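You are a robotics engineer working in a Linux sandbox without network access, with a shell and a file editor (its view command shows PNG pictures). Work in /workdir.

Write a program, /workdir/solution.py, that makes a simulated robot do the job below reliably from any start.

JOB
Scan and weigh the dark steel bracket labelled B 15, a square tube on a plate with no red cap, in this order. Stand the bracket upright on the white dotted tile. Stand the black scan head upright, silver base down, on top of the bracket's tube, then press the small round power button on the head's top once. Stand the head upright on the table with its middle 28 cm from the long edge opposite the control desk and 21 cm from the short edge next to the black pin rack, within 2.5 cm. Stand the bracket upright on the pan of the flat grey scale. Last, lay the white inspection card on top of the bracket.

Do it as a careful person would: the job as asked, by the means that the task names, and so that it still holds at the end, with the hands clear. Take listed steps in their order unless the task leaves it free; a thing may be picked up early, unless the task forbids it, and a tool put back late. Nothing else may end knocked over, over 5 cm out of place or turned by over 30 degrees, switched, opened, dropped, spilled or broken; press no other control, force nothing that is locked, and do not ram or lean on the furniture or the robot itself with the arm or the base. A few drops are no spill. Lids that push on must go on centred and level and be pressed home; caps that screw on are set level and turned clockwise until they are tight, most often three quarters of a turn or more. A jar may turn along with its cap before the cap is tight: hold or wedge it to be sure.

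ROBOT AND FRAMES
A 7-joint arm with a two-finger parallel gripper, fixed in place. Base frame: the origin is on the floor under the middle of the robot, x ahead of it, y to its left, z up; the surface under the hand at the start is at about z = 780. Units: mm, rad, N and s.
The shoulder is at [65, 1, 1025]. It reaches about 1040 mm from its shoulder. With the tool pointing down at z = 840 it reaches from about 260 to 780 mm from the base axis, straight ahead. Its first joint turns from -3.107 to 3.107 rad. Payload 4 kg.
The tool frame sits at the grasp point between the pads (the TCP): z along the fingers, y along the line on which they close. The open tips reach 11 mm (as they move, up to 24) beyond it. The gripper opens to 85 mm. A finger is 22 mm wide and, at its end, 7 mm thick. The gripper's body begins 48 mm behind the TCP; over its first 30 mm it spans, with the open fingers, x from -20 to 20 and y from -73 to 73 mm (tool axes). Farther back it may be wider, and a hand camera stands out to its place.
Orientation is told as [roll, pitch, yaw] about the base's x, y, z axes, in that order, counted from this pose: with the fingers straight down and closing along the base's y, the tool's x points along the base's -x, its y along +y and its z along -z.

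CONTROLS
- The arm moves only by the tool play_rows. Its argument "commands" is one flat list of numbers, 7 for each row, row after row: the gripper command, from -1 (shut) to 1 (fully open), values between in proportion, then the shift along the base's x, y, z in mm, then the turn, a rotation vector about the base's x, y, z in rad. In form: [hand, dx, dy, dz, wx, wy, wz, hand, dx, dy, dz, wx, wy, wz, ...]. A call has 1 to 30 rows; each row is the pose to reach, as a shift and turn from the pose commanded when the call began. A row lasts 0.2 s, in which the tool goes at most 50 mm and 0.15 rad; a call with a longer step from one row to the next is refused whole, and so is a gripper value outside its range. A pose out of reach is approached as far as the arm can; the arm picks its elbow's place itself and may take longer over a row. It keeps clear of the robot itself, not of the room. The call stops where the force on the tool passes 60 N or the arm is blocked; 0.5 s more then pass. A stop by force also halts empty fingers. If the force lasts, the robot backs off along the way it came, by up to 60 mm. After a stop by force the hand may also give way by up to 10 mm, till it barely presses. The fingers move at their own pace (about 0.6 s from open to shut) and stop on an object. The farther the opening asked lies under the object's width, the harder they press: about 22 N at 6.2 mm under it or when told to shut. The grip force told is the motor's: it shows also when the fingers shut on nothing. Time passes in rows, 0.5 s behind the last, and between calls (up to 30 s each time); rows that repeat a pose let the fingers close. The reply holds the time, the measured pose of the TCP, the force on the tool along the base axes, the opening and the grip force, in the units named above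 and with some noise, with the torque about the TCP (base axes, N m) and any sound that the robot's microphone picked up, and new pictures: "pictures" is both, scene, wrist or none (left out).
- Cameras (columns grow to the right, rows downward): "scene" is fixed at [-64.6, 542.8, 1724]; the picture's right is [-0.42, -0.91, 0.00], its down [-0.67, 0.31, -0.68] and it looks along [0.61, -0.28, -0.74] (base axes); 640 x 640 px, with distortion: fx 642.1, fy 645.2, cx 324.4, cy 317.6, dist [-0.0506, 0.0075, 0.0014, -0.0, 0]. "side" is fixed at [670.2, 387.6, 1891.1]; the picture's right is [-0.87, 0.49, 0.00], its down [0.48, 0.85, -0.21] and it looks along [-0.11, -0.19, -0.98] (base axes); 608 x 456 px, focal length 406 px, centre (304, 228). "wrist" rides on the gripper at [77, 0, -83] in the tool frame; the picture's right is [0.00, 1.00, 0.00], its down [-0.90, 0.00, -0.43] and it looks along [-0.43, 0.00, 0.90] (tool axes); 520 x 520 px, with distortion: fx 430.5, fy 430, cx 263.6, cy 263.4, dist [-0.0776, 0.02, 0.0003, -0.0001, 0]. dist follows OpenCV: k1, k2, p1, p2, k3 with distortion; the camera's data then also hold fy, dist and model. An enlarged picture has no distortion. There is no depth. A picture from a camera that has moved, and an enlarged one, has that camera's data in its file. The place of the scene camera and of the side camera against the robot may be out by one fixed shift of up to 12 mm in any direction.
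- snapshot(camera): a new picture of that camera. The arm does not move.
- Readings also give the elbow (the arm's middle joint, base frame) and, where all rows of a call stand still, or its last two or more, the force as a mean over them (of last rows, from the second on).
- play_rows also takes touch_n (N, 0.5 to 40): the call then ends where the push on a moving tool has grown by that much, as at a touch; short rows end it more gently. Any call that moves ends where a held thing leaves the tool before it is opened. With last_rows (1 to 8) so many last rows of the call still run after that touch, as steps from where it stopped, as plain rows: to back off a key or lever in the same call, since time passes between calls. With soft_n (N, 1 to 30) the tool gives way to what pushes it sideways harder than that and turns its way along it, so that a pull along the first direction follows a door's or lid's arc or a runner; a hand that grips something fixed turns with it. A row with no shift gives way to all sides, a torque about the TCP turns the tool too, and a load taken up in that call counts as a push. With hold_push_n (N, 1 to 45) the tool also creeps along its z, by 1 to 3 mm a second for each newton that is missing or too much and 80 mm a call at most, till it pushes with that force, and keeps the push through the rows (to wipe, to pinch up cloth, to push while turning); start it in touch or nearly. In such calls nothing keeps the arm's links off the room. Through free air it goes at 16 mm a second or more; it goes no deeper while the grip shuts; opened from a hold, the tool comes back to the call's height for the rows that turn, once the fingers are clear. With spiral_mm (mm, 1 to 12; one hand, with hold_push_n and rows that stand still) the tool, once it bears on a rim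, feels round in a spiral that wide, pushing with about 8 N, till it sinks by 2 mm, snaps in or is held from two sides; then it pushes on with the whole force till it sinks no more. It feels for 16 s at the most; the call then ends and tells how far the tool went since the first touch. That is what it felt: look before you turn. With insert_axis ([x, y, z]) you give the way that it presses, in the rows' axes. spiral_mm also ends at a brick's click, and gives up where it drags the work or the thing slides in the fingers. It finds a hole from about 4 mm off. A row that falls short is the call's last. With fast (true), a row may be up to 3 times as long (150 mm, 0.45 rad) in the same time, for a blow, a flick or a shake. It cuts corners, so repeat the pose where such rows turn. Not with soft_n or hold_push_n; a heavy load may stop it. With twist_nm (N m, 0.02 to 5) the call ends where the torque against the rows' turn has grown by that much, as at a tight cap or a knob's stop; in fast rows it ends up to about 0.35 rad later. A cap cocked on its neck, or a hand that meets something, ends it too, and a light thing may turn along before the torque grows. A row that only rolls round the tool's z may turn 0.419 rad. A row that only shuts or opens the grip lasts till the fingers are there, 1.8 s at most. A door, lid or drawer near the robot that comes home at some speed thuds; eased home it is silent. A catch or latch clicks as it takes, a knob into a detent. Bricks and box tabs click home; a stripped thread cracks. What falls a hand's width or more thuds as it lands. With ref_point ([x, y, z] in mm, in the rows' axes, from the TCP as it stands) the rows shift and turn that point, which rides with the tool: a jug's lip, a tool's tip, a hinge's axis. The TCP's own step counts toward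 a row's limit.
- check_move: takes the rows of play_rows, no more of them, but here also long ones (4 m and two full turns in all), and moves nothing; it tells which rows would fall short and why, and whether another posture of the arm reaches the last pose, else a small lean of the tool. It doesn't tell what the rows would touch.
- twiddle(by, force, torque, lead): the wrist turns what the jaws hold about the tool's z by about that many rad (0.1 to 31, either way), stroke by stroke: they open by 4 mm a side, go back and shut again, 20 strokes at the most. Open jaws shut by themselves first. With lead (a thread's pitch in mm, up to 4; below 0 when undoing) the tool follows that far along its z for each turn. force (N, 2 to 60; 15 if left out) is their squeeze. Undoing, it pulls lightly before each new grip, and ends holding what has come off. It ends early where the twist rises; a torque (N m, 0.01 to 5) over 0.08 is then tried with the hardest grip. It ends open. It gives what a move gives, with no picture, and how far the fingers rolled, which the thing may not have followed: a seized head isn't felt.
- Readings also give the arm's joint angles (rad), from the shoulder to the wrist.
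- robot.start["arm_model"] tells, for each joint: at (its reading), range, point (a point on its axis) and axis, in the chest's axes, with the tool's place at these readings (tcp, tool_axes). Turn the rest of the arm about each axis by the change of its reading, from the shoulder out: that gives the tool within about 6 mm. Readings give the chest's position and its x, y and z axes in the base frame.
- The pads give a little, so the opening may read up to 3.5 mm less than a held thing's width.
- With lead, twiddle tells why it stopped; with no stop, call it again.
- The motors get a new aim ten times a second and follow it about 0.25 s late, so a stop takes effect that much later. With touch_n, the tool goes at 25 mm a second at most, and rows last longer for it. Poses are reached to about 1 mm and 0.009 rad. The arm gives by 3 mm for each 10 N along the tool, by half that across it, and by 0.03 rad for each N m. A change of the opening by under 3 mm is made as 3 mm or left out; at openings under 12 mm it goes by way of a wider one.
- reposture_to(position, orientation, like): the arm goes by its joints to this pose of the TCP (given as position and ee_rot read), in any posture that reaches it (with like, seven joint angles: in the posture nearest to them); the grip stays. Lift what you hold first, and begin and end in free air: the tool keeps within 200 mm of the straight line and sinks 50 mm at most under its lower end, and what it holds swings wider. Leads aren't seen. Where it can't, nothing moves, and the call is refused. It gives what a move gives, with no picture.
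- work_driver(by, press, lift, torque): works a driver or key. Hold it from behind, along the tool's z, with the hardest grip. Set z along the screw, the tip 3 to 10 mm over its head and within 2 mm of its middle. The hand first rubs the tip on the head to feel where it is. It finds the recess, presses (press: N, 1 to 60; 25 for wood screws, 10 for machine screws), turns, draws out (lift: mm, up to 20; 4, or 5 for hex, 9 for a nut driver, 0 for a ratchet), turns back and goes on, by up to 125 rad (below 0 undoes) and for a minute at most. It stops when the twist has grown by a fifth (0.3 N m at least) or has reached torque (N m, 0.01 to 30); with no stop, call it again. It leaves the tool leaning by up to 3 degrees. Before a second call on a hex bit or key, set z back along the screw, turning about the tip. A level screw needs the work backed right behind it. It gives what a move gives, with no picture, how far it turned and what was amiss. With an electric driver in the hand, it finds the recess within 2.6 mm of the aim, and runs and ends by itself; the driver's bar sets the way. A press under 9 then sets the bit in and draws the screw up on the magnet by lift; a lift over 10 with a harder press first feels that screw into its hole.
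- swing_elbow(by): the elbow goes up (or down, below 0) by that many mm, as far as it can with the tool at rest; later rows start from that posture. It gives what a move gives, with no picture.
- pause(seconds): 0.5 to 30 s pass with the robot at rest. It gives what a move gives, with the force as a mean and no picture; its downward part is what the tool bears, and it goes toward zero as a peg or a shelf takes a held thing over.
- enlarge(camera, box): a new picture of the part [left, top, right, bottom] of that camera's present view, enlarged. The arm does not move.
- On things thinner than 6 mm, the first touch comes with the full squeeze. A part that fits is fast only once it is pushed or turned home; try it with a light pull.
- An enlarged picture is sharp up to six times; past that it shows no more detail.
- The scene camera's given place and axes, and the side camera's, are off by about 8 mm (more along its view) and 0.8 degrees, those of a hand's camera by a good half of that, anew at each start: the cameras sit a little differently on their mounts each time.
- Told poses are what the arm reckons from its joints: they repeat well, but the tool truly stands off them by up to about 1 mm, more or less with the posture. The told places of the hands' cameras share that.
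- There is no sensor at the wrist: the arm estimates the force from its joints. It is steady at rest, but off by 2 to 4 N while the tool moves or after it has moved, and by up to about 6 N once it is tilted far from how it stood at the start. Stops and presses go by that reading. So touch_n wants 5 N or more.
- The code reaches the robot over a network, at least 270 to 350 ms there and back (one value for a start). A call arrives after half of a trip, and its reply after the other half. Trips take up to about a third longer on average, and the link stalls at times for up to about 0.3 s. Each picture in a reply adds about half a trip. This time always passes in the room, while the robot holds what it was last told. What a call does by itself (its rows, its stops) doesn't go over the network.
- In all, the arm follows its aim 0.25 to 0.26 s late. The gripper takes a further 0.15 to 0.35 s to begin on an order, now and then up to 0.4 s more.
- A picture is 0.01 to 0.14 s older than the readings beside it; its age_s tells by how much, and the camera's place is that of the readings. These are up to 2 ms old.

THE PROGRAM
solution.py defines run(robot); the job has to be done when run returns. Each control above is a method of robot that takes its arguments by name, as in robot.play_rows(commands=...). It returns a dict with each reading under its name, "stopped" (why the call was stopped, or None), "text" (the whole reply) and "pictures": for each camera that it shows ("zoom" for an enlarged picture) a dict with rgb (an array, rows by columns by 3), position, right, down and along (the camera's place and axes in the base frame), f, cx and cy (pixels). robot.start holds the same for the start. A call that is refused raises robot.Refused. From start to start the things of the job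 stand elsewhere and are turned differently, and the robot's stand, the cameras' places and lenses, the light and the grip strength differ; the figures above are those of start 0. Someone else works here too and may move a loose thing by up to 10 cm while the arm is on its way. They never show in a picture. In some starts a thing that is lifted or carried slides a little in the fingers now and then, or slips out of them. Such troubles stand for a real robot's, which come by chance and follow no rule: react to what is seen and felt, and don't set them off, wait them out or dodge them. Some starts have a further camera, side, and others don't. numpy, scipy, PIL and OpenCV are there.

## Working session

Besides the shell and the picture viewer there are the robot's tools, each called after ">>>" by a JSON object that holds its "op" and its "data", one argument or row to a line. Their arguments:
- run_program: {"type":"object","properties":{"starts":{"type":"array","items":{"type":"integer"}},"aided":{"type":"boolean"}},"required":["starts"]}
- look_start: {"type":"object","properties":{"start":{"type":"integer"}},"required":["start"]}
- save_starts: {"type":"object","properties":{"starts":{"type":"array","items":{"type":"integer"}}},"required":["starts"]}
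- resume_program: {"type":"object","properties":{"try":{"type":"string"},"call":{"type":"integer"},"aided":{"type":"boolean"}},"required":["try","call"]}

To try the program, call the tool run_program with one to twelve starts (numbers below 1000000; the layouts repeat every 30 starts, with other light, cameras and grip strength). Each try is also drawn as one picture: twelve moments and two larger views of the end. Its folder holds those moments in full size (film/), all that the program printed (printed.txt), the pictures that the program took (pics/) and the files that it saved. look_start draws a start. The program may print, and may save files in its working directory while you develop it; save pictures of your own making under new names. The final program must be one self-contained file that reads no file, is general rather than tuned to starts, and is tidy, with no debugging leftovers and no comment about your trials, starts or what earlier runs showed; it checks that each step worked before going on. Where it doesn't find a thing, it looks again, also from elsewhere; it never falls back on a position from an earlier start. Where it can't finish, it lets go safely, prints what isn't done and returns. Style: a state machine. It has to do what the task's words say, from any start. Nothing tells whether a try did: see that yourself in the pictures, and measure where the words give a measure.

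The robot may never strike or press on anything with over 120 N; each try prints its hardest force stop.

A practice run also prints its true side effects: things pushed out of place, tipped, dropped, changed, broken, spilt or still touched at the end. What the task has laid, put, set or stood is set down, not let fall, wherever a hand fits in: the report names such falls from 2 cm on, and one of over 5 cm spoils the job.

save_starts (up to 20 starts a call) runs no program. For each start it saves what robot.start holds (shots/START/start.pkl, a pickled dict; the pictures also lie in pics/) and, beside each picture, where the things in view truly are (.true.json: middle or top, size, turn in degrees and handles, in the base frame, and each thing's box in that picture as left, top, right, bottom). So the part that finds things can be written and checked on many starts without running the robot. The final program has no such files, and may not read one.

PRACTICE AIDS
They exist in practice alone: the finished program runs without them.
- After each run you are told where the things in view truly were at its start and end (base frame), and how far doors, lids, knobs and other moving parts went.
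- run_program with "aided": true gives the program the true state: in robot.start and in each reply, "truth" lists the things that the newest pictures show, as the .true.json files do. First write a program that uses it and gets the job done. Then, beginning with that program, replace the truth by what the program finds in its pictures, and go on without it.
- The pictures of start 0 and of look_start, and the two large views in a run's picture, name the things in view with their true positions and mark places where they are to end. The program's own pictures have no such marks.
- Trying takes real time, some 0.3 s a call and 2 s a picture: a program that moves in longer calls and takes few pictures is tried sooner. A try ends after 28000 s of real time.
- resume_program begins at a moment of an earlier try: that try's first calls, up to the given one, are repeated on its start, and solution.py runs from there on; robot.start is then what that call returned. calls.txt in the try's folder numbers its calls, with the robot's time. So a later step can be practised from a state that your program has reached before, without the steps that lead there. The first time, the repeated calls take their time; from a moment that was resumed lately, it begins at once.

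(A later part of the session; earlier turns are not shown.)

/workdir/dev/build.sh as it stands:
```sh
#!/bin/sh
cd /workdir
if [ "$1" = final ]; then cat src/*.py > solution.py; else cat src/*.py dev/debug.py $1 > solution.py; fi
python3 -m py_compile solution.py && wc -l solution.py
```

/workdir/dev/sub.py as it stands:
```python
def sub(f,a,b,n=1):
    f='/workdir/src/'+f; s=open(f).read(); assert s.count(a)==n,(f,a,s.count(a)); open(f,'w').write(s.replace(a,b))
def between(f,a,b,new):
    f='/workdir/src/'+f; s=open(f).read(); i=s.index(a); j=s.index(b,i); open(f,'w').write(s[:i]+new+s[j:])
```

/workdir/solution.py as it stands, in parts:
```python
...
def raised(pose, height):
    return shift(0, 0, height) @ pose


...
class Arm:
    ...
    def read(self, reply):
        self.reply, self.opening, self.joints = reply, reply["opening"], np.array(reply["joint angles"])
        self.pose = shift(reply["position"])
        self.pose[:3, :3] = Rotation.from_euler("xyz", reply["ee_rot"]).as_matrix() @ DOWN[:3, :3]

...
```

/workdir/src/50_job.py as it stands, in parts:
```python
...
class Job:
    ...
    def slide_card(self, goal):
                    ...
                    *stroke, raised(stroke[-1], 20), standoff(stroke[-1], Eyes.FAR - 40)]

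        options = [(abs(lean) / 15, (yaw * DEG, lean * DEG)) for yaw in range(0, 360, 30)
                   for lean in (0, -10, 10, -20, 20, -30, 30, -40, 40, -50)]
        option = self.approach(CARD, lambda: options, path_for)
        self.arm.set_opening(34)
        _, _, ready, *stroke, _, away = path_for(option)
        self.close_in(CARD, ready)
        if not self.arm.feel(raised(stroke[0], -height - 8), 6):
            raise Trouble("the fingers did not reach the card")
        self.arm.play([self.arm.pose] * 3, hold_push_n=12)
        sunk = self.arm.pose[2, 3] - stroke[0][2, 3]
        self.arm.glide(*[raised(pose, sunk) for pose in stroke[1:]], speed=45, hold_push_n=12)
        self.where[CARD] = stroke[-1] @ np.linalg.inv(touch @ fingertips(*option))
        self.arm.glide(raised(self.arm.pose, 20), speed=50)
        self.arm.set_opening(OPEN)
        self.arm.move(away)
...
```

>>> {"op": "run_program", "data": {
  "starts": [1210,1211,1212,1213,1214,1215,1216,1217,1218,1219],
  "aided": false
}}

```text
start 1210: the program ran to its end; ended at 569 s after 215 calls; force stops 0; side effects: none; picture: runs/032_start1210/film.png
truly, at the start (base frame, mm): welded bracket middle [365.0, -81.0, 815.0], turned 108.0 degrees; calibration tile middle [291.0, 159.0, 788.0], turned 84.0 degrees; black scan head middle [656.0, 68.0, 868.0], turned -90.0 degrees; scan head power button middle [675.0, 20.0, 923.0], slid to -0.0 (shut 0.0, open 2.0); welding table top top [665.0, 340.0, 780.0], turned 180.0 degrees; parts scale pan top [627.0, 262.0, 798.0], turned 180.0 degrees; index card middle [494.0, 475.0, 781.0], turned -140.0 degrees
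truly, at the end (base frame, mm): welded bracket middle [626.0, 271.0, 833.0], turned 104.0 degrees; calibration tile middle [291.0, 159.0, 788.0], turned 84.0 degrees; black scan head middle [502.0, -117.0, 868.0], turned -151.0 degrees; scan head power button middle [469.0, -157.0, 923.0], slid to -0.0 (shut 0.0, open 2.0); welding table top top [665.0, 340.0, 780.0], turned 180.0 degrees; parts scale pan top [627.0, 262.0, 798.0], turned 180.0 degrees; index card middle [627.0, 264.0, 869.0], turned 146.0 degrees; pack catch lever middle [511.0, -111.0, 964.0], turned to 0.0 degrees (shut 0.0, open 90.0); battery pack middle [535.0, -98.0, 939.0], turned -151.0 degrees; medium go gauge pin middle [805.0, -187.0, 817.0], turned -140.0 degrees; large no-go gauge pin middle [805.0, -134.0, 817.0], turned -160.0 degrees; small go gauge pin middle [805.0, -240.0, 817.0], turned -120.0 degrees
truly, parts that move: scan head power button slides from 0 (shut) to 2 (open) mm: -0 at the start, -0 to 1.4 on the way, -0 at the end; pack catch lever turns from 0 (shut) to 90 (open) degrees: 0 at the start, 0 to 0 on the way, 0 at the end; parts scale tare button slides from 0 (shut) to 2 (open) mm: -0 at the start, -0 to -0 on the way, -0 at the end; near clamp arm turns from 0 (shut) to 55 (open) degrees: -0.3 at the start, -0.3 to -0.3 on the way, -0.3 at the end; emergency stop button slides from 0 (shut) to 8 (open) mm: 0 at the start, 0 to 0 on the way, 0 at the end; reset button slides from 0 (shut) to 4 (open) mm: -0 at the start, -0 to -0 on the way, -0 at the end; hatch down button slides from 0 (shut) to 4 (open) mm: -0 at the start, -0 to -0 on the way, -0 at the end; near clamp lever turns from 0 (shut) to 90 (open) degrees: 0 at the start, 0 to 0 on the way, 0 at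 the end
Could not stand the bracket on the tile: the bracket is not where it was seen.
The job is done.

start 1211: the program ran to its end; ended at 474 s after 183 calls; force stops 0; side effects: none; picture: runs/032_start1211/film.png
truly, at the start (base frame, mm): welded bracket middle [326.0, 108.0, 815.0], turned 35.0 degrees; calibration tile middle [332.0, 254.0, 788.0], turned -159.0 degrees; black scan head middle [606.0, 88.0, 868.0], turned -90.0 degrees; scan head power button middle [625.0, 40.0, 923.0], slid to -0.0 (shut 0.0, open 2.0); welding table top top [665.0, 440.0, 780.0], turned 180.0 degrees; parts scale pan top [700.0, 449.0, 798.0], turned 180.0 degrees; index card middle [479.0, 646.0, 781.0], turned -140.0 degrees; pack catch lever middle [606.0, 99.0, 964.0], turned to 0.0 degrees (shut 0.0, open 90.0); battery pack middle [606.0, 126.0, 939.0], turned -90.0 degrees
truly, at the end (base frame, mm): welded bracket middle [710.0, 455.0, 833.0], turned 34.0 degrees; calibration tile middle [332.0, 254.0, 788.0], turned -159.0 degrees; black scan head middle [503.0, -19.0, 868.0], turned -89.0 degrees; scan head power button middle [522.0, -67.0, 923.0], slid to -0.0 (shut 0.0, open 2.0); welding table top top [665.0, 440.0, 780.0], turned 180.0 degrees; parts scale pan top [700.0, 449.0, 798.0], turned 180.0 degrees; index card middle [700.0, 451.0, 869.0], turned 174.0 degrees; pack catch lever middle [503.0, -8.0, 964.0], turned to 0.0 degrees (shut 0.0, open 90.0); battery pack middle [502.0, 19.0, 939.0], turned -89.0 degrees; large go gauge pin middle [805.0, 20.0, 817.0], turned 180.0 degrees; large no-go gauge pin middle [805.0, -34.0, 817.0], turned -160.0 degrees; medium go gauge pin middle [805.0, -87.0, 817.0],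 turned -140.0 degrees
truly, parts that move: scan head power button slides from 0 (shut) to 2 (open) mm: -0 at the start, -0 to 1.4 on the way, -0 at the end; pack catch lever turns from 0 (shut) to 90 (open) degrees: 0 at the start, 0 to 0 on the way, 0 at the end; parts scale tare button slides from 0 (shut) to 2 (open) mm: -0 at the start, -0 to -0 on the way, -0 at the end; emergency stop button slides from 0 (shut) to 8 (open) mm: 0 at the start, 0 to 0 on the way, 0 at the end; reset button slides from 0 (shut) to 4 (open) mm: -0 at the start, -0 to -0 on the way, -0 at the end; hatch down button slides from 0 (shut) to 4 (open) mm: -0 at the start, -0 to -0 on the way, -0 at the end; near clamp lever turns from 0 (shut) to 90 (open) degrees: 0 at the start, 0 to 0 on the way, 0 at the end; near clamp arm turns from 0 (shut) to 55 (open) degrees: -0.3 at the start, -0.3 to -0.3 on the way, -0.3 at the end
The job is done.

start 1212: the program ran to its end; ended at 494 s after 195 calls; force stops 0; side effects: none; picture: runs/032_start1212/film.png
truly, at the start (base frame, mm): welded bracket middle [306.0, 407.0, 815.0], turned 16.0 degrees; calibration tile middle [457.0, 321.0, 788.0], turned -46.0 degrees; black scan head middle [718.0, 88.0, 868.0], turned -90.0 degrees; scan head power button middle [737.0, 40.0, 923.0], slid to -0.0 (shut 0.0, open 2.0); welding table top top [665.0, 440.0, 780.0], turned 180.0 degrees; parts scale pan top [700.0, 484.0, 798.0], turned 180.0 degrees; index card middle [477.0, 758.0, 781.0], turned -29.0 degrees
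truly, at the end (base frame, mm): welded bracket middle [708.0, 487.0, 833.0], turned 16.0 degrees; calibration tile middle [457.0, 321.0, 788.0], turned -46.0 degrees; black scan head middle [501.0, -21.0, 868.0], turned -90.0 degrees; scan head power button middle [520.0, -69.0, 923.0], slid to -0.0 (shut 0.0, open 2.0); welding table top top [665.0, 440.0, 780.0], turned 180.0 degrees; parts scale pan top [700.0, 484.0, 798.0], turned 180.0 degrees; index card middle [699.0, 485.0, 869.0], turned -6.0 degrees; pack catch lever middle [501.0, -10.0, 964.0], turned to 0.0 degrees (shut 0.0, open 90.0); battery pack middle [501.0, 17.0, 939.0], turned -90.0 degrees; medium go gauge pin middle [805.0, -87.0, 817.0], turned -140.0 degrees; large no-go gauge pin middle [805.0, -34.0, 817.0], turned -160.0 degrees; small go gauge pin middle [805.0, -140.0, 817.0], turned -120.0 degrees; large go gauge pin middle [805.0, 20.0, 817.0], turned 180.0 degrees
truly, parts that move: scan head power button slides from 0 (shut) to 2 (open) mm: -0 at the start, -0 to 1.5 on the way, -0 at the end; pack catch lever turns from 0 (shut) to 90 (open) degrees: 0 at the start, 0 to 0 on the way, 0 at the end; parts scale tare button slides from 0 (shut) to 2 (open) mm: -0 at the start, -0 to -0 on the way, -0 at the end; near clamp arm turns from 0 (shut) to 55 (open) degrees: -0.3 at the start, -0.3 to -0.3 on the way, -0.3 at the end; emergency stop button slides from 0 (shut) to 8 (open) mm: 0 at the start, 0 to 0 on the way, 0 at the end; reset button slides from 0 (shut) to 4 (open) mm: -0 at the start, -0 to -0 on the way, -0 at the end; hatch down button slides from 0 (shut) to 4 (open) mm: -0 at the start, -0 to -0 on the way, -0 at the end; near clamp lever turns from 0 (shut)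 to 90 (open) degrees: 0 at the start, 0 to 0 on the way, 0 at the end
Could not slide the card over the table's edge: the card is not where it was seen.
The job is done.

start 1213: the program ran to its end; ended at 562 s after 218 calls; force stops 0; side effects: none; picture: runs/032_start1213/film.png
truly, at the start (base frame, mm): welded bracket middle [347.0, 203.0, 815.0], turned 170.0 degrees; calibration tile middle [510.0, 113.0, 788.0], turned 68.0 degrees; black scan head middle [734.0, -7.0, 868.0], turned -90.0 degrees; scan head power button middle [753.0, -56.0, 923.0], slid to -0.0 (shut 0.0, open 2.0); welding table top top [715.0, 390.0, 780.0], turned -180.0 degrees; parts scale pan top [750.0, 250.0, 798.0], turned -180.0 degrees; index card middle [537.0, 340.0, 781.0], turned 24.0 degrees
truly, at the end (base frame, mm): welded bracket middle [746.0, 252.0, 833.0], turned 170.0 degrees; calibration tile middle [510.0, 113.0, 788.0], turned 68.0 degrees; black scan head middle [552.0, -68.0, 868.0], turned -151.0 degrees; scan head power button middle [519.0, -109.0, 923.0], slid to -0.0 (shut 0.0, open 2.0); welding table top top [715.0, 390.0, 780.0], turned -180.0 degrees; parts scale pan top [750.0, 250.0, 798.0], turned 180.0 degrees; index card middle [752.0, 250.0, 869.0], turned -34.0 degrees; pack catch lever middle [562.0, -63.0, 964.0], turned to 0.0 degrees (shut 0.0, open 90.0); battery pack middle [585.0, -50.0, 939.0], turned -151.0 degrees; large go gauge pin middle [855.0, -30.0, 817.0], turned -180.0 degrees; large no-go gauge pin middle [855.0, -83.0, 817.0], turned -160.0 degrees
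truly, parts that move: scan head power button slides from 0 (shut) to 2 (open) mm: -0 at the start, -0 to 1.5 on the way, -0 at the end; pack catch lever turns from 0 (shut) to 90 (open) degrees: 0 at the start, 0 to 0 on the way, 0 at the end; parts scale tare button slides from 0 (shut) to 2 (open) mm: -0 at the start, -0 to -0 on the way, -0 at the end; near clamp arm turns from 0 (shut) to 55 (open) degrees: -0.3 at the start, -0.3 to -0.3 on the way, -0.3 at the end; emergency stop button slides from 0 (shut) to 8 (open) mm: 0 at the start, 0 to 0 on the way, 0 at the end; reset button slides from 0 (shut) to 4 (open) mm: -0 at the start, -0 to -0 on the way, -0 at the end; far clamp lever turns from 0 (shut) to 90 (open) degrees: 0 at the start, 0 to 0 on the way, 0 at the end; near clamp lever turns from 0 (shut) to 90 (open) degrees: 0 at the start, 0 to 0 on the way, 0 at the end
The job is done.

start 1214: the program ran to its end; ended at 449 s after 171 calls; force stops 0; side effects: none; picture: runs/032_start1214/film.png
truly, at the start (base frame, mm): welded bracket middle [328.0, -86.0, 815.0], turned -85.0 degrees; calibration tile middle [383.0, 247.0, 788.0], turned 179.0 degrees; black scan head middle [685.0, -8.0, 868.0], turned -90.0 degrees; scan head power button middle [704.0, -56.0, 923.0], slid to -0.0 (shut 0.0, open 2.0); welding table top top [715.0, 340.0, 780.0], turned 180.0 degrees; parts scale pan top [652.0, 262.0, 798.0], turned 180.0 degrees; index card middle [527.0, 505.0, 781.0], turned 69.0 degrees; pack catch lever middle [685.0, 3.0, 964.0], turned to 0.0 degrees (shut 0.0, open 90.0); battery pack middle [685.0, 30.0, 939.0], turned -90.0 degrees
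truly, at the end (base frame, mm): welded bracket middle [653.0, 252.0, 833.0], turned -85.0 degrees; calibration tile middle [383.0, 247.0, 788.0], turned 179.0 degrees; black scan head middle [552.0, -119.0, 868.0], turned -120.0 degrees; scan head power button middle [544.0, -171.0, 923.0], slid to -0.0 (shut 0.0, open 2.0); welding table top top [715.0, 340.0, 780.0], turned 180.0 degrees; parts scale pan top [652.0, 262.0, 798.0], turned 180.0 degrees; index card middle [651.0, 262.0, 869.0], turned -33.0 degrees; pack catch lever middle [558.0, -110.0, 964.0], turned to 0.0 degrees (shut 0.0, open 90.0); battery pack middle [571.0, -87.0, 939.0], turned -120.0 degrees; large go gauge pin middle [855.0, -80.0, 817.0], turned 180.0 degrees; large no-go gauge pin middle [855.0, -134.0, 817.0], turned -160.0 degrees
truly, parts that move: scan head power button slides from 0 (shut) to 2 (open) mm: -0 at the start, -0 to 1.5 on the way, -0 at the end; pack catch lever turns from 0 (shut) to 90 (open) degrees: 0 at the start, 0 to 0 on the way, 0 at the end; parts scale tare button slides from 0 (shut) to 2 (open) mm: -0 at the start, -0 to -0 on the way, -0 at the end; emergency stop button slides from 0 (shut) to 8 (open) mm: 0 at the start, 0 to 0 on the way, 0 at the end; reset button slides from 0 (shut) to 4 (open) mm: -0 at the start, -0 to -0 on the way, -0 at the end; near clamp arm turns from 0 (shut) to 55 (open) degrees: -0.3 at the start, -0.3 to -0.3 on the way, -0.3 at the end; hatch down button slides from 0 (shut) to 4 (open) mm: -0 at the start, -0 to -0 on the way, -0 at the end; hatch up button slides from 0 (shut) to 4 (open) mm: -0 at the start, -0 to -0 on the way, -0 at the end
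The job is done.

start 1215: the program ran to its end; ended at 531 s after 202 calls; force stops 0; side effects: none; picture: runs/032_start1215/film.png
truly, at the start (base frame, mm): welded bracket middle [357.0, 186.0, 815.0], turned -81.0 degrees; calibration tile middle [382.0, 366.0, 788.0], turned -47.0 degrees; black scan head middle [754.0, 163.0, 868.0], turned -90.0 degrees; scan head power button middle [773.0, 115.0, 923.0], slid to -0.0 (shut 0.0, open 2.0); welding table top top [715.0, 440.0, 780.0], turned 180.0 degrees; parts scale pan top [633.0, 362.0, 798.0], turned 180.0 degrees; index card middle [611.0, 594.0, 781.0], turned -159.0 degrees
truly, at the end (base frame, mm): welded bracket middle [633.0, 355.0, 833.0], turned -81.0 degrees; calibration tile middle [382.0, 366.0, 788.0], turned -47.0 degrees; black scan head middle [551.0, -19.0, 868.0], turned -90.0 degrees; scan head power button middle [570.0, -67.0, 923.0], slid to -0.0 (shut 0.0, open 2.0); welding table top top [715.0, 440.0, 780.0], turned 180.0 degrees; parts scale pan top [633.0, 362.0, 798.0], turned 180.0 degrees; index card middle [631.0, 365.0, 869.0], turned 144.0 degrees; pack catch lever middle [551.0, -8.0, 964.0], turned to 0.0 degrees (shut 0.0, open 90.0); battery pack middle [551.0, 19.0, 939.0], turned -90.0 degrees; large go gauge pin middle [855.0, 20.0, 817.0], turned 180.0 degrees; large no-go gauge pin middle [855.0, -34.0, 817.0], turned -160.0 degrees; medium go gauge pin middle [855.0, -87.0, 817.0], turned -140.0 degrees
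truly, parts that move: scan head power button slides from 0 (shut) to 2 (open) mm: -0 at the start, -0 to 1.5 on the way, -0 at the end; parts scale tare button slides from 0 (shut) to 2 (open) mm: -0 at the start, -0 to -0 on the way, -0 at the end; pack catch lever turns from 0 (shut) to 90 (open) degrees: 0 at the start, 0 to 0 on the way, 0 at the end; near clamp arm turns from 0 (shut) to 55 (open) degrees: -0.3 at the start, -0.3 to -0.3 on the way, -0.3 at the end; emergency stop button slides from 0 (shut) to 8 (open) mm: 0 at the start, 0 to 0 on the way, 0 at the end; reset button slides from 0 (shut) to 4 (open) mm: -0 at the start, -0 to -0 on the way, -0 at the end; hatch down button slides from 0 (shut) to 4 (open) mm: -0 at the start, -0 to -0 on the way, -0 at the end; hatch up button slides from 0 (shut) to 4 (open) mm: -0 at the start, -0 to -0 on the way, -0 at the end
The job is done.

start 1216: the program ran to its end; ended at 496 s after 193 calls; force stops 0; side effects: none; picture: runs/032_start1216/film.png
truly, at the start (base frame, mm): welded bracket middle [323.0, 150.0, 815.0], turned -44.0 degrees; calibration tile middle [391.0, 413.0, 788.0], turned 153.0 degrees; black scan head middle [683.0, 108.0, 868.0], turned -90.0 degrees; scan head power button middle [702.0, 60.0, 923.0], slid to -0.0 (shut 0.0, open 2.0); welding table top top [665.0, 440.0, 780.0], turned 180.0 degrees; parts scale pan top [669.0, 362.0, 798.0], turned 180.0 degrees; index card middle [540.0, 579.0, 781.0], turned -65.0 degrees; pack catch lever middle [683.0, 119.0, 964.0], turned to 0.0 degrees (shut 0.0, open 90.0); battery pack middle [683.0, 146.0, 939.0], turned -90.0 degrees
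truly, at the end (base frame, mm): welded bracket middle [674.0, 356.0, 833.0], turned -43.0 degrees; calibration tile middle [391.0, 413.0, 788.0], turned 153.0 degrees; black scan head middle [500.0, -21.0, 868.0], turned -90.0 degrees; scan head power button middle [519.0, -69.0, 923.0], slid to -0.0 (shut 0.0, open 2.0); welding table top top [665.0, 440.0, 780.0], turned 180.0 degrees; parts scale pan top [669.0, 362.0, 798.0], turned 180.0 degrees; index card middle [665.0, 359.0, 869.0], turned -36.0 degrees; pack catch lever middle [500.0, -10.0, 964.0], turned to 0.0 degrees (shut 0.0, open 90.0); battery pack middle [500.0, 17.0, 939.0], turned -90.0 degrees; large go gauge pin middle [805.0, 20.0, 817.0], turned 180.0 degrees; large no-go gauge pin middle [805.0, -34.0, 817.0], turned -160.0 degrees; medium go gauge pin middle [805.0, -87.0, 817.0], turned -140.0 degrees
truly, parts that move: scan head power button slides from 0 (shut) to 2 (open) mm: -0 at the start, -0 to 1.5 on the way, -0 at the end; pack catch lever turns from 0 (shut) to 90 (open) degrees: 0 at the start, 0 to 0 on the way, 0 at the end; parts scale tare button slides from 0 (shut) to 2 (open) mm: -0 at the start, -0 to -0 on the way, -0 at the end; emergency stop button slides from 0 (shut) to 8 (open) mm: 0 at the start, 0 to 0 on the way, 0 at the end; near clamp arm turns from 0 (shut) to 55 (open) degrees: -0.3 at the start, -0.3 to -0.3 on the way, -0.3 at the end; reset button slides from 0 (shut) to 4 (open) mm: -0 at the start, -0 to -0 on the way, -0 at the end; far clamp lever turns from 0 (shut) to 90 (open) degrees: 0 at the start, 0 to 0 on the way, 0 at the end; near clamp lever turns from 0 (shut) to 90 (open) degrees: 0 at the start, 0 to 0 on the way, 0 at the end
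Could not slide the card over the table's edge: a move was cut short (the arm fell short of its pose).
The job is done.

start 1217: the program ran to its end; ended at 527 s after 208 calls; force stops 0; side effects: none; picture: runs/032_start1217/film.png
truly, at the start (base frame, mm): welded bracket middle [366.0, 29.0, 815.0], turned -107.0 degrees; calibration tile middle [378.0, 245.0, 788.0], turned -93.0 degrees; black scan head middle [679.0, 5.0, 868.0], turned -90.0 degrees; scan head power button middle [698.0, -43.0, 923.0], slid to -0.0 (shut 0.0, open 2.0); welding table top top [615.0, 340.0, 780.0], turned 180.0 degrees; parts scale pan top [546.0, 262.0, 798.0], turned 180.0 degrees; index card middle [451.0, 500.0, 781.0], turned 99.0 degrees; pack catch lever middle [679.0, 16.0, 964.0], turned to 0.0 degrees (shut 0.0, open 90.0); battery pack middle [679.0, 43.0, 939.0], turned -90.0 degrees
truly, at the end (base frame, mm): welded bracket middle [542.0, 256.0, 833.0], turned -106.0 degrees; calibration tile middle [378.0, 245.0, 788.0], turned -93.0 degrees; black scan head middle [451.0, -119.0, 868.0], turned -119.0 degrees; scan head power button middle [444.0, -171.0, 923.0], slid to -0.0 (shut 0.0, open 2.0); welding table top top [615.0, 340.0, 780.0], turned 180.0 degrees; parts scale pan top [546.0, 262.0, 798.0], turned 180.0 degrees; index card middle [541.0, 265.0, 869.0], turned -33.0 degrees; pack catch lever middle [456.0, -110.0, 964.0], turned to 0.0 degrees (shut 0.0, open 90.0); battery pack middle [469.0, -86.0, 939.0], turned -119.0 degrees; large go gauge pin middle [755.0, -80.0, 817.0], turned 180.0 degrees; large no-go gauge pin middle [755.0, -134.0, 817.0], turned -160.0 degrees; medium go gauge pin middle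 [755.0, -187.0, 817.0], turned -140.0 degrees; small go gauge pin middle [755.0, -240.0, 817.0], turned -120.0 degrees
truly, parts that move: scan head power button slides from 0 (shut) to 2 (open) mm: -0 at the start, -0 to 1.4 on the way, -0 at the end; pack catch lever turns from 0 (shut) to 90 (open) degrees: 0 at the start, 0 to 0 on the way, 0 at the end; parts scale tare button slides from 0 (shut) to 2 (open) mm: -0 at the start, -0 to -0 on the way, -0 at the end; emergency stop button slides from 0 (shut) to 8 (open) mm: 0 at the start, 0 to 0 on the way, 0 at the end; near clamp arm turns from 0 (shut) to 55 (open) degrees: -0.3 at the start, -0.3 to -0.3 on the way, -0.3 at the end; reset button slides from 0 (shut) to 4 (open) mm: -0 at the start, -0 to -0 on the way, -0 at the end; hatch down button slides from 0 (shut) to 4 (open) mm: -0 at the start, -0 to -0 on the way, -0 at the end; near clamp lever turns from 0 (shut) to 90 (open) degrees: 0 at the start, 0 to 0 on the way, 0 at the end
Could not stand the bracket on the tile: the bracket is not where it was seen.
The job is done.

start 1218: the program ran to its end; ended at 664 s after 259 calls; force stops 0; side effects: none; picture: runs/032_start1218/film.png
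truly, at the start (base frame, mm): welded bracket middle [428.0, 46.0, 815.0], turned -159.0 degrees; calibration tile middle [336.0, 303.0, 788.0], turned -41.0 degrees; black scan head middle [758.0, 156.0, 868.0], turned -90.0 degrees; scan head power button middle [777.0, 107.0, 923.0], slid to -0.0 (shut 0.0, open 2.0); welding table top top [665.0, 390.0, 780.0], turned -180.0 degrees; parts scale pan top [700.0, 358.0, 798.0], turned -180.0 degrees; index card middle [621.0, 603.0, 781.0], turned 8.0 degrees
truly, at the end (base frame, mm): welded bracket middle [695.0, 356.0, 833.0], turned -159.0 degrees; calibration tile middle [336.0, 303.0, 788.0], turned -41.0 degrees; black scan head middle [502.0, -68.0, 868.0], turned -120.0 degrees; scan head power button middle [494.0, -119.0, 923.0], slid to -0.0 (shut 0.0, open 2.0); welding table top top [665.0, 390.0, 780.0], turned -180.0 degrees; parts scale pan top [700.0, 358.0, 798.0], turned 180.0 degrees; index card middle [703.0, 359.0, 869.0], turned -5.0 degrees; pack catch lever middle [507.0, -58.0, 964.0], turned to 0.0 degrees (shut 0.0, open 90.0); battery pack middle [521.0, -35.0, 939.0], turned -120.0 degrees; large go gauge pin middle [805.0, -30.0, 817.0], turned -180.0 degrees; large no-go gauge pin middle [805.0, -83.0, 817.0], turned -160.0 degrees; medium go gauge pin middle [805.0, -137.0, 817.0], turned -140.0 degrees
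truly, parts that move: scan head power button slides from 0 (shut) to 2 (open) mm: -0 at the start, -0 to 1.5 on the way, -0 at the end; parts scale tare button slides from 0 (shut) to 2 (open) mm: -0 at the start, -0 to -0 on the way, -0 at the end; pack catch lever turns from 0 (shut) to 90 (open) degrees: 0 at the start, 0 to 0 on the way, 0 at the end; near clamp arm turns from 0 (shut) to 55 (open) degrees: -0.3 at the start, -0.3 to -0.3 on the way, -0.3 at the end; emergency stop button slides from 0 (shut) to 8 (open) mm: 0 at the start, 0 to 0 on the way, 0 at the end; far clamp lever turns from 0 (shut) to 90 (open) degrees: 0 at the start, 0 to 0 on the way, 0 at the end; reset button slides from 0 (shut) to 4 (open) mm: -0 at the start, -0 to -0 on the way, -0 at the end; hatch down button slides from 0 (shut) to 4 (open) mm: -0 at the start, -0 to -0 on the way, -0 at the end
Could not slide the card over the table's edge: the fingers did not reach the card.
Could not slide the card over the table's edge: the card is not where it was seen.
The job is done.

start 1219: the program ran to its end; ended at 545 s after 217 calls; force stops 0; side effects: none; picture: runs/032_start1219/film.png
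truly, at the start (base frame, mm): welded bracket middle [354.0, 35.0, 815.0], turned -2.0 degrees; calibration tile middle [270.0, 284.0, 788.0], turned 56.0 degrees; black scan head middle [611.0, 180.0, 868.0], turned -90.0 degrees; scan head power button middle [630.0, 132.0, 923.0], slid to -0.0 (shut 0.0, open 2.0); welding table top top [665.0, 390.0, 780.0], turned 180.0 degrees; parts scale pan top [700.0, 378.0, 798.0], turned 180.0 degrees; index card middle [544.0, 598.0, 781.0], turned 137.0 degrees; pack catch lever middle [611.0, 191.0, 964.0], turned to 0.0 degrees (shut 0.0, open 90.0); battery pack middle [611.0, 218.0, 939.0], turned -90.0 degrees
truly, at the end (base frame, mm): welded bracket middle [711.0, 379.0, 833.0], turned -3.0 degrees; calibration tile middle [270.0, 284.0, 788.0], turned 56.0 degrees; black scan head middle [502.0, -70.0, 868.0], turned -120.0 degrees; scan head power button middle [494.0, -121.0, 923.0], slid to -0.0 (shut 0.0, open 2.0); welding table top top [665.0, 390.0, 780.0], turned 180.0 degrees; parts scale pan top [700.0, 378.0, 798.0], turned 180.0 degrees; index card middle [701.0, 380.0, 869.0], turned 174.0 degrees; pack catch lever middle [507.0, -60.0, 964.0], turned to 0.0 degrees (shut 0.0, open 90.0); battery pack middle [521.0, -37.0, 939.0], turned -120.0 degrees; large go gauge pin middle [805.0, -30.0, 817.0], turned 180.0 degrees; large no-go gauge pin middle [805.0, -84.0, 817.0], turned -160.0 degrees; medium go gauge pin middle [805.0, -137.0, 817.0], turned -140.0 degrees
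truly, parts that move: scan head power button slides from 0 (shut) to 2 (open) mm: -0 at the start, -0 to 1.4 on the way, -0 at the end; pack catch lever turns from 0 (shut) to 90 (open) degrees: 0 at the start, 0 to 0 on the way, 0 at the end; parts scale tare button slides from 0 (shut) to 2 (open) mm: -0 at the start, -0 to -0 on the way, -0 at the end; near clamp arm turns from 0 (shut) to 55 (open) degrees: -0.3 at the start, -0.3 to -0.3 on the way, -0.3 at the end; emergency stop button slides from 0 (shut) to 8 (open) mm: 0 at the start, 0 to 0 on the way, 0 at the end; reset button slides from 0 (shut) to 4 (open) mm: -0 at the start, -0 to -0 on the way, -0 at the end; far clamp lever turns from 0 (shut) to 90 (open) degrees: 0 at the start, 0 to 0 on the way, 0 at the end; hatch down button slides from 0 (shut) to 4 (open) mm: -0 at the start, -0 to -0 on the way, -0 at the end
The job is done.
```

```bash
cd /workdir; ls runs/032_start1218 runs/032_start1218/pics | head -30; ls runs/032_start1218/pics | wc -l; head -5 runs/032_start1218/calls.txt; cat runs/032_start1218/pics/$(ls runs/032_start1218/pics | grep json | sed -n 20p) | head -c 900
```

```text
runs/032_start1218:
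calls.txt
film
film.png
pics
printed.txt
solution.py

runs/032_start1218/pics:
000_scene.json
000_scene.png
000_side.json
000_side.png
000_wrist.json
000_wrist.png
001_scene.json
001_scene.png
005_wrist.json
005_wrist.png
008_wrist.json
008_wrist.png
011_wrist.json
011_wrist.png
014_wrist.json
014_wrist.png
017_wrist.json
017_wrist.png
020_wrist.json
020_wrist.png
023_wrist.json
174
1 0.2 s snapshot
2 7.4 s play_rows
3 8.6 s play_rows
4 9.0 s snapshot
5 14.6 s play_rows
{"position": [710.9, 367.7, 1141.0], "right": [0.4941, -0.8694, -0.0005], "down": [-0.8541, -0.4855, 0.1865], "along": [-0.1624, -0.0917, -0.9824], "f": 430.5, "cx": 263.6, "cy": 263.4, "fy": 430.0, "dist": [-0.0776, 0.02, 0.0003, -0.0001, 0], "model": "radial", "age_s": 0.042}
```

View /workdir/runs/032_start1218/film.png

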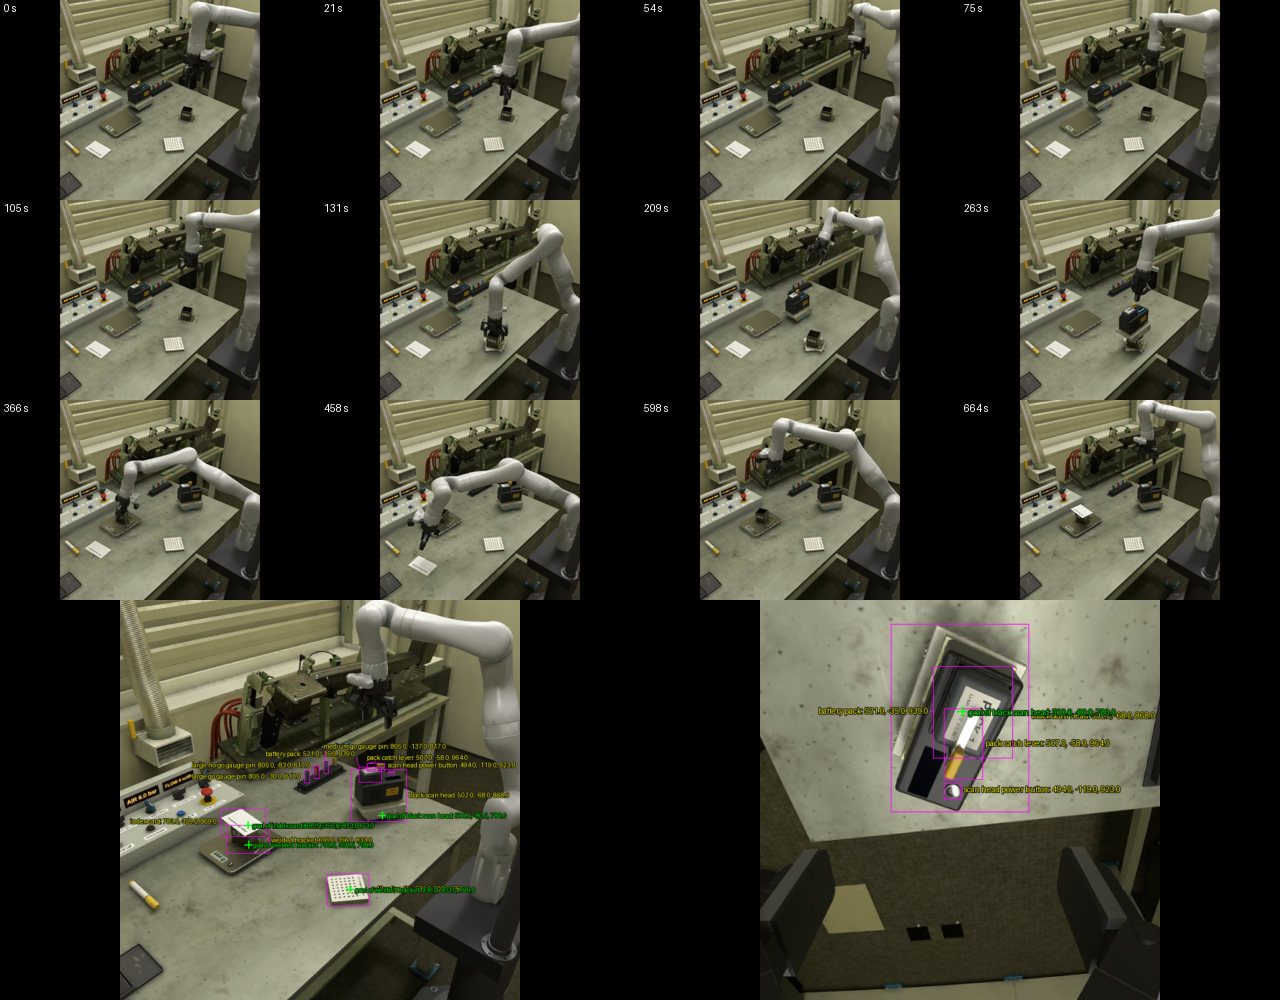

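```bash
cd /workdir; sh dev/build.sh
```

```text
1557 solution.py
```

>>> {"op": "run_program", "data": {
  "starts": [1216,1218],
  "aided": true
}}

```text
start 1216: the program ran to its end; ended at 472 s after 183 calls; force stops 0; side effects: none; picture: runs/033_start1216/film.png
truly, at the start (base frame, mm): welded bracket middle [323.0, 150.0, 815.0], turned -44.0 degrees; calibration tile middle [391.0, 413.0, 788.0], turned 153.0 degrees; black scan head middle [683.0, 108.0, 868.0], turned -90.0 degrees; scan head power button middle [702.0, 60.0, 923.0], slid to -0.0 (shut 0.0, open 2.0); welding table top top [665.0, 440.0, 780.0], turned 180.0 degrees; parts scale pan top [669.0, 362.0, 798.0], turned 180.0 degrees; index card middle [540.0, 579.0, 781.0], turned -65.0 degrees; pack catch lever middle [683.0, 119.0, 964.0], turned to 0.0 degrees (shut 0.0, open 90.0); battery pack middle [683.0, 146.0, 939.0], turned -90.0 degrees
truly, at the end (base frame, mm): welded bracket middle [675.0, 357.0, 833.0], turned -43.0 degrees; calibration tile middle [391.0, 413.0, 788.0], turned 153.0 degrees; black scan head middle [499.0, -19.0, 868.0], turned -91.0 degrees; scan head power button middle [517.0, -67.0, 923.0], slid to -0.0 (shut 0.0, open 2.0); welding table top top [665.0, 440.0, 780.0], turned 180.0 degrees; parts scale pan top [669.0, 362.0, 798.0], turned 180.0 degrees; index card middle [669.0, 361.0, 869.0], turned 176.0 degrees; pack catch lever middle [499.0, -8.0, 964.0], turned to 0.0 degrees (shut 0.0, open 90.0); battery pack middle [499.0, 19.0, 939.0], turned -91.0 degrees; large go gauge pin middle [805.0, 20.0, 817.0], turned 180.0 degrees; large no-go gauge pin middle [805.0, -34.0, 817.0], turned -160.0 degrees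; medium go gauge pin middle [805.0, -87.0, 817.0], turned -140.0 degrees
truly, parts that move: scan head power button slides from 0 (shut) to 2 (open) mm: -0 at the start, -0 to 1.5 on the way, -0 at the end; pack catch lever turns from 0 (shut) to 90 (open) degrees: 0 at the start, 0 to 0 on the way, 0 at the end; parts scale tare button slides from 0 (shut) to 2 (open) mm: -0 at the start, -0 to -0 on the way, -0 at the end; emergency stop button slides from 0 (shut) to 8 (open) mm: 0 at the start, 0 to 0 on the way, 0 at the end; near clamp arm turns from 0 (shut) to 55 (open) degrees: -0.3 at the start, -0.3 to -0.3 on the way, -0.3 at the end; reset button slides from 0 (shut) to 4 (open) mm: -0 at the start, -0 to -0 on the way, -0 at the end; far clamp lever turns from 0 (shut) to 90 (open) degrees: 0 at the start, 0 to 0 on the way, 0 at the end; near clamp lever turns from 0 (shut) to 90 (open) degrees: 0 at the start, 0 to 0 on the way, 0 at the end
The job is done.

start 1218: the program ran to its end; ended at 613 s after 233 calls; force stops 0; side effects: none; picture: runs/033_start1218/film.png
truly, at the start (base frame, mm): welded bracket middle [428.0, 46.0, 815.0], turned -159.0 degrees; calibration tile middle [336.0, 303.0, 788.0], turned -41.0 degrees; black scan head middle [758.0, 156.0, 868.0], turned -90.0 degrees; scan head power button middle [777.0, 107.0, 923.0], slid to -0.0 (shut 0.0, open 2.0); welding table top top [665.0, 390.0, 780.0], turned -180.0 degrees; parts scale pan top [700.0, 358.0, 798.0], turned -180.0 degrees; index card middle [621.0, 603.0, 781.0], turned 8.0 degrees
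truly, at the end (base frame, mm): welded bracket middle [696.0, 356.0, 833.0], turned -160.0 degrees; calibration tile middle [336.0, 303.0, 788.0], turned -41.0 degrees; black scan head middle [500.0, -69.0, 868.0], turned -121.0 degrees; scan head power button middle [492.0, -120.0, 923.0], slid to -0.0 (shut 0.0, open 2.0); welding table top top [665.0, 390.0, 780.0], turned -180.0 degrees; parts scale pan top [700.0, 358.0, 798.0], turned 180.0 degrees; index card middle [703.0, 358.0, 869.0], turned -5.0 degrees; pack catch lever middle [506.0, -60.0, 964.0], turned to 0.0 degrees (shut 0.0, open 90.0); battery pack middle [520.0, -36.0, 939.0], turned -121.0 degrees; large go gauge pin middle [805.0, -30.0, 817.0], turned -180.0 degrees; large no-go gauge pin middle [805.0, -83.0, 817.0], turned -160.0 degrees; medium go gauge pin middle [805.0, -137.0, 817.0], turned -140.0 degrees
truly, parts that move: scan head power button slides from 0 (shut) to 2 (open) mm: -0 at the start, -0 to 1.4 on the way, -0 at the end; parts scale tare button slides from 0 (shut) to 2 (open) mm: -0 at the start, -0 to -0 on the way, -0 at the end; pack catch lever turns from 0 (shut) to 90 (open) degrees: 0 at the start, 0 to 0 on the way, 0 at the end; near clamp arm turns from 0 (shut) to 55 (open) degrees: -0.3 at the start, -0.3 to -0.3 on the way, -0.3 at the end; emergency stop button slides from 0 (shut) to 8 (open) mm: 0 at the start, 0 to 0 on the way, 0 at the end; far clamp lever turns from 0 (shut) to 90 (open) degrees: 0 at the start, 0 to 0 on the way, 0 at the end; reset button slides from 0 (shut) to 4 (open) mm: -0 at the start, -0 to -0 on the way, -0 at the end; hatch down button slides from 0 (shut) to 4 (open) mm: -0 at the start, -0 to -0 on the way, -0 at the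 end
Could not slide the card over the table's edge: the fingers did not reach the card.
The job is done.
```

```bash
cd /workdir; sh dev/build.sh final; for s in 1216 1218; do echo == $s; grep -v "^  SEE" runs/033_start$s/log.txt | grep -B7 -A1 "^Could" | sed 's/T\[[^]]*\]//' | cut -c1-190; done
```

```text
1421 solution.py
== 1216
== 1218
   . 144 snapshot {'camera': 'wrist'}
  SIGHT card 130 0.99  [619.7 603.7 780.5] err [-1.3  0.7  0.5] -0.2
   . 145 397s play 4  p[594.9, 568.4, 910.7] F[-0.2, 1.7, 1.3]  op 34.6 0.0 q 0.7 0.9 -0.3 1.0 0.4 0.8 -0.4  
   . 146 400s play 9  p[642.0, 606.7, 831.9] F[-0.4, 2.5, 0.9]  op 34.6 0.2 q 0.8 1.2 -0.3 0.7 0.4 0.8 -0.4  
   . 147 snapshot {'camera': 'wrist'}
confirm card 0.4 0.4
   . 148 404s play 17 {'touch_n': 6} p[642.8, 606.3, 806.8] F[-2.8, 2.0, 6.2]  op 34.9 0.1 q 0.8 1.2 -0.2 0.7 0.4 0.7 -0.4  
Could not slide the card over the table's edge: the fingers did not reach the card.
   . 149 407s play 4  p[642.8, 606.2, 807.1] F[-1.3, 3.0, -0.2]  op 56.9 0.1 q 0.8 1.2 -0.2 0.7 0.4 0.7 -0.4  
```

```bash
cd /workdir; python3 - <<'EOF'
exec(open('/workdir/dev/sub.py').read())
sub('50_job.py','raised(stroke[0], -height - 8)','raised(stroke[0], -height - 14)')
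EOF
sh dev/build.sh final; diff solution.py dev/final_v1.py; cp solution.py dev/final_v2.py; md5sum solution.py
```

```text
1421 solution.py
1408c1408
<         if not self.arm.feel(raised(stroke[0], -height - 14), 6):
---
>         if not self.arm.feel(raised(stroke[0], -height - 8), 6):
634c923694ab6c69727ce61f7887aa94  solution.py
```

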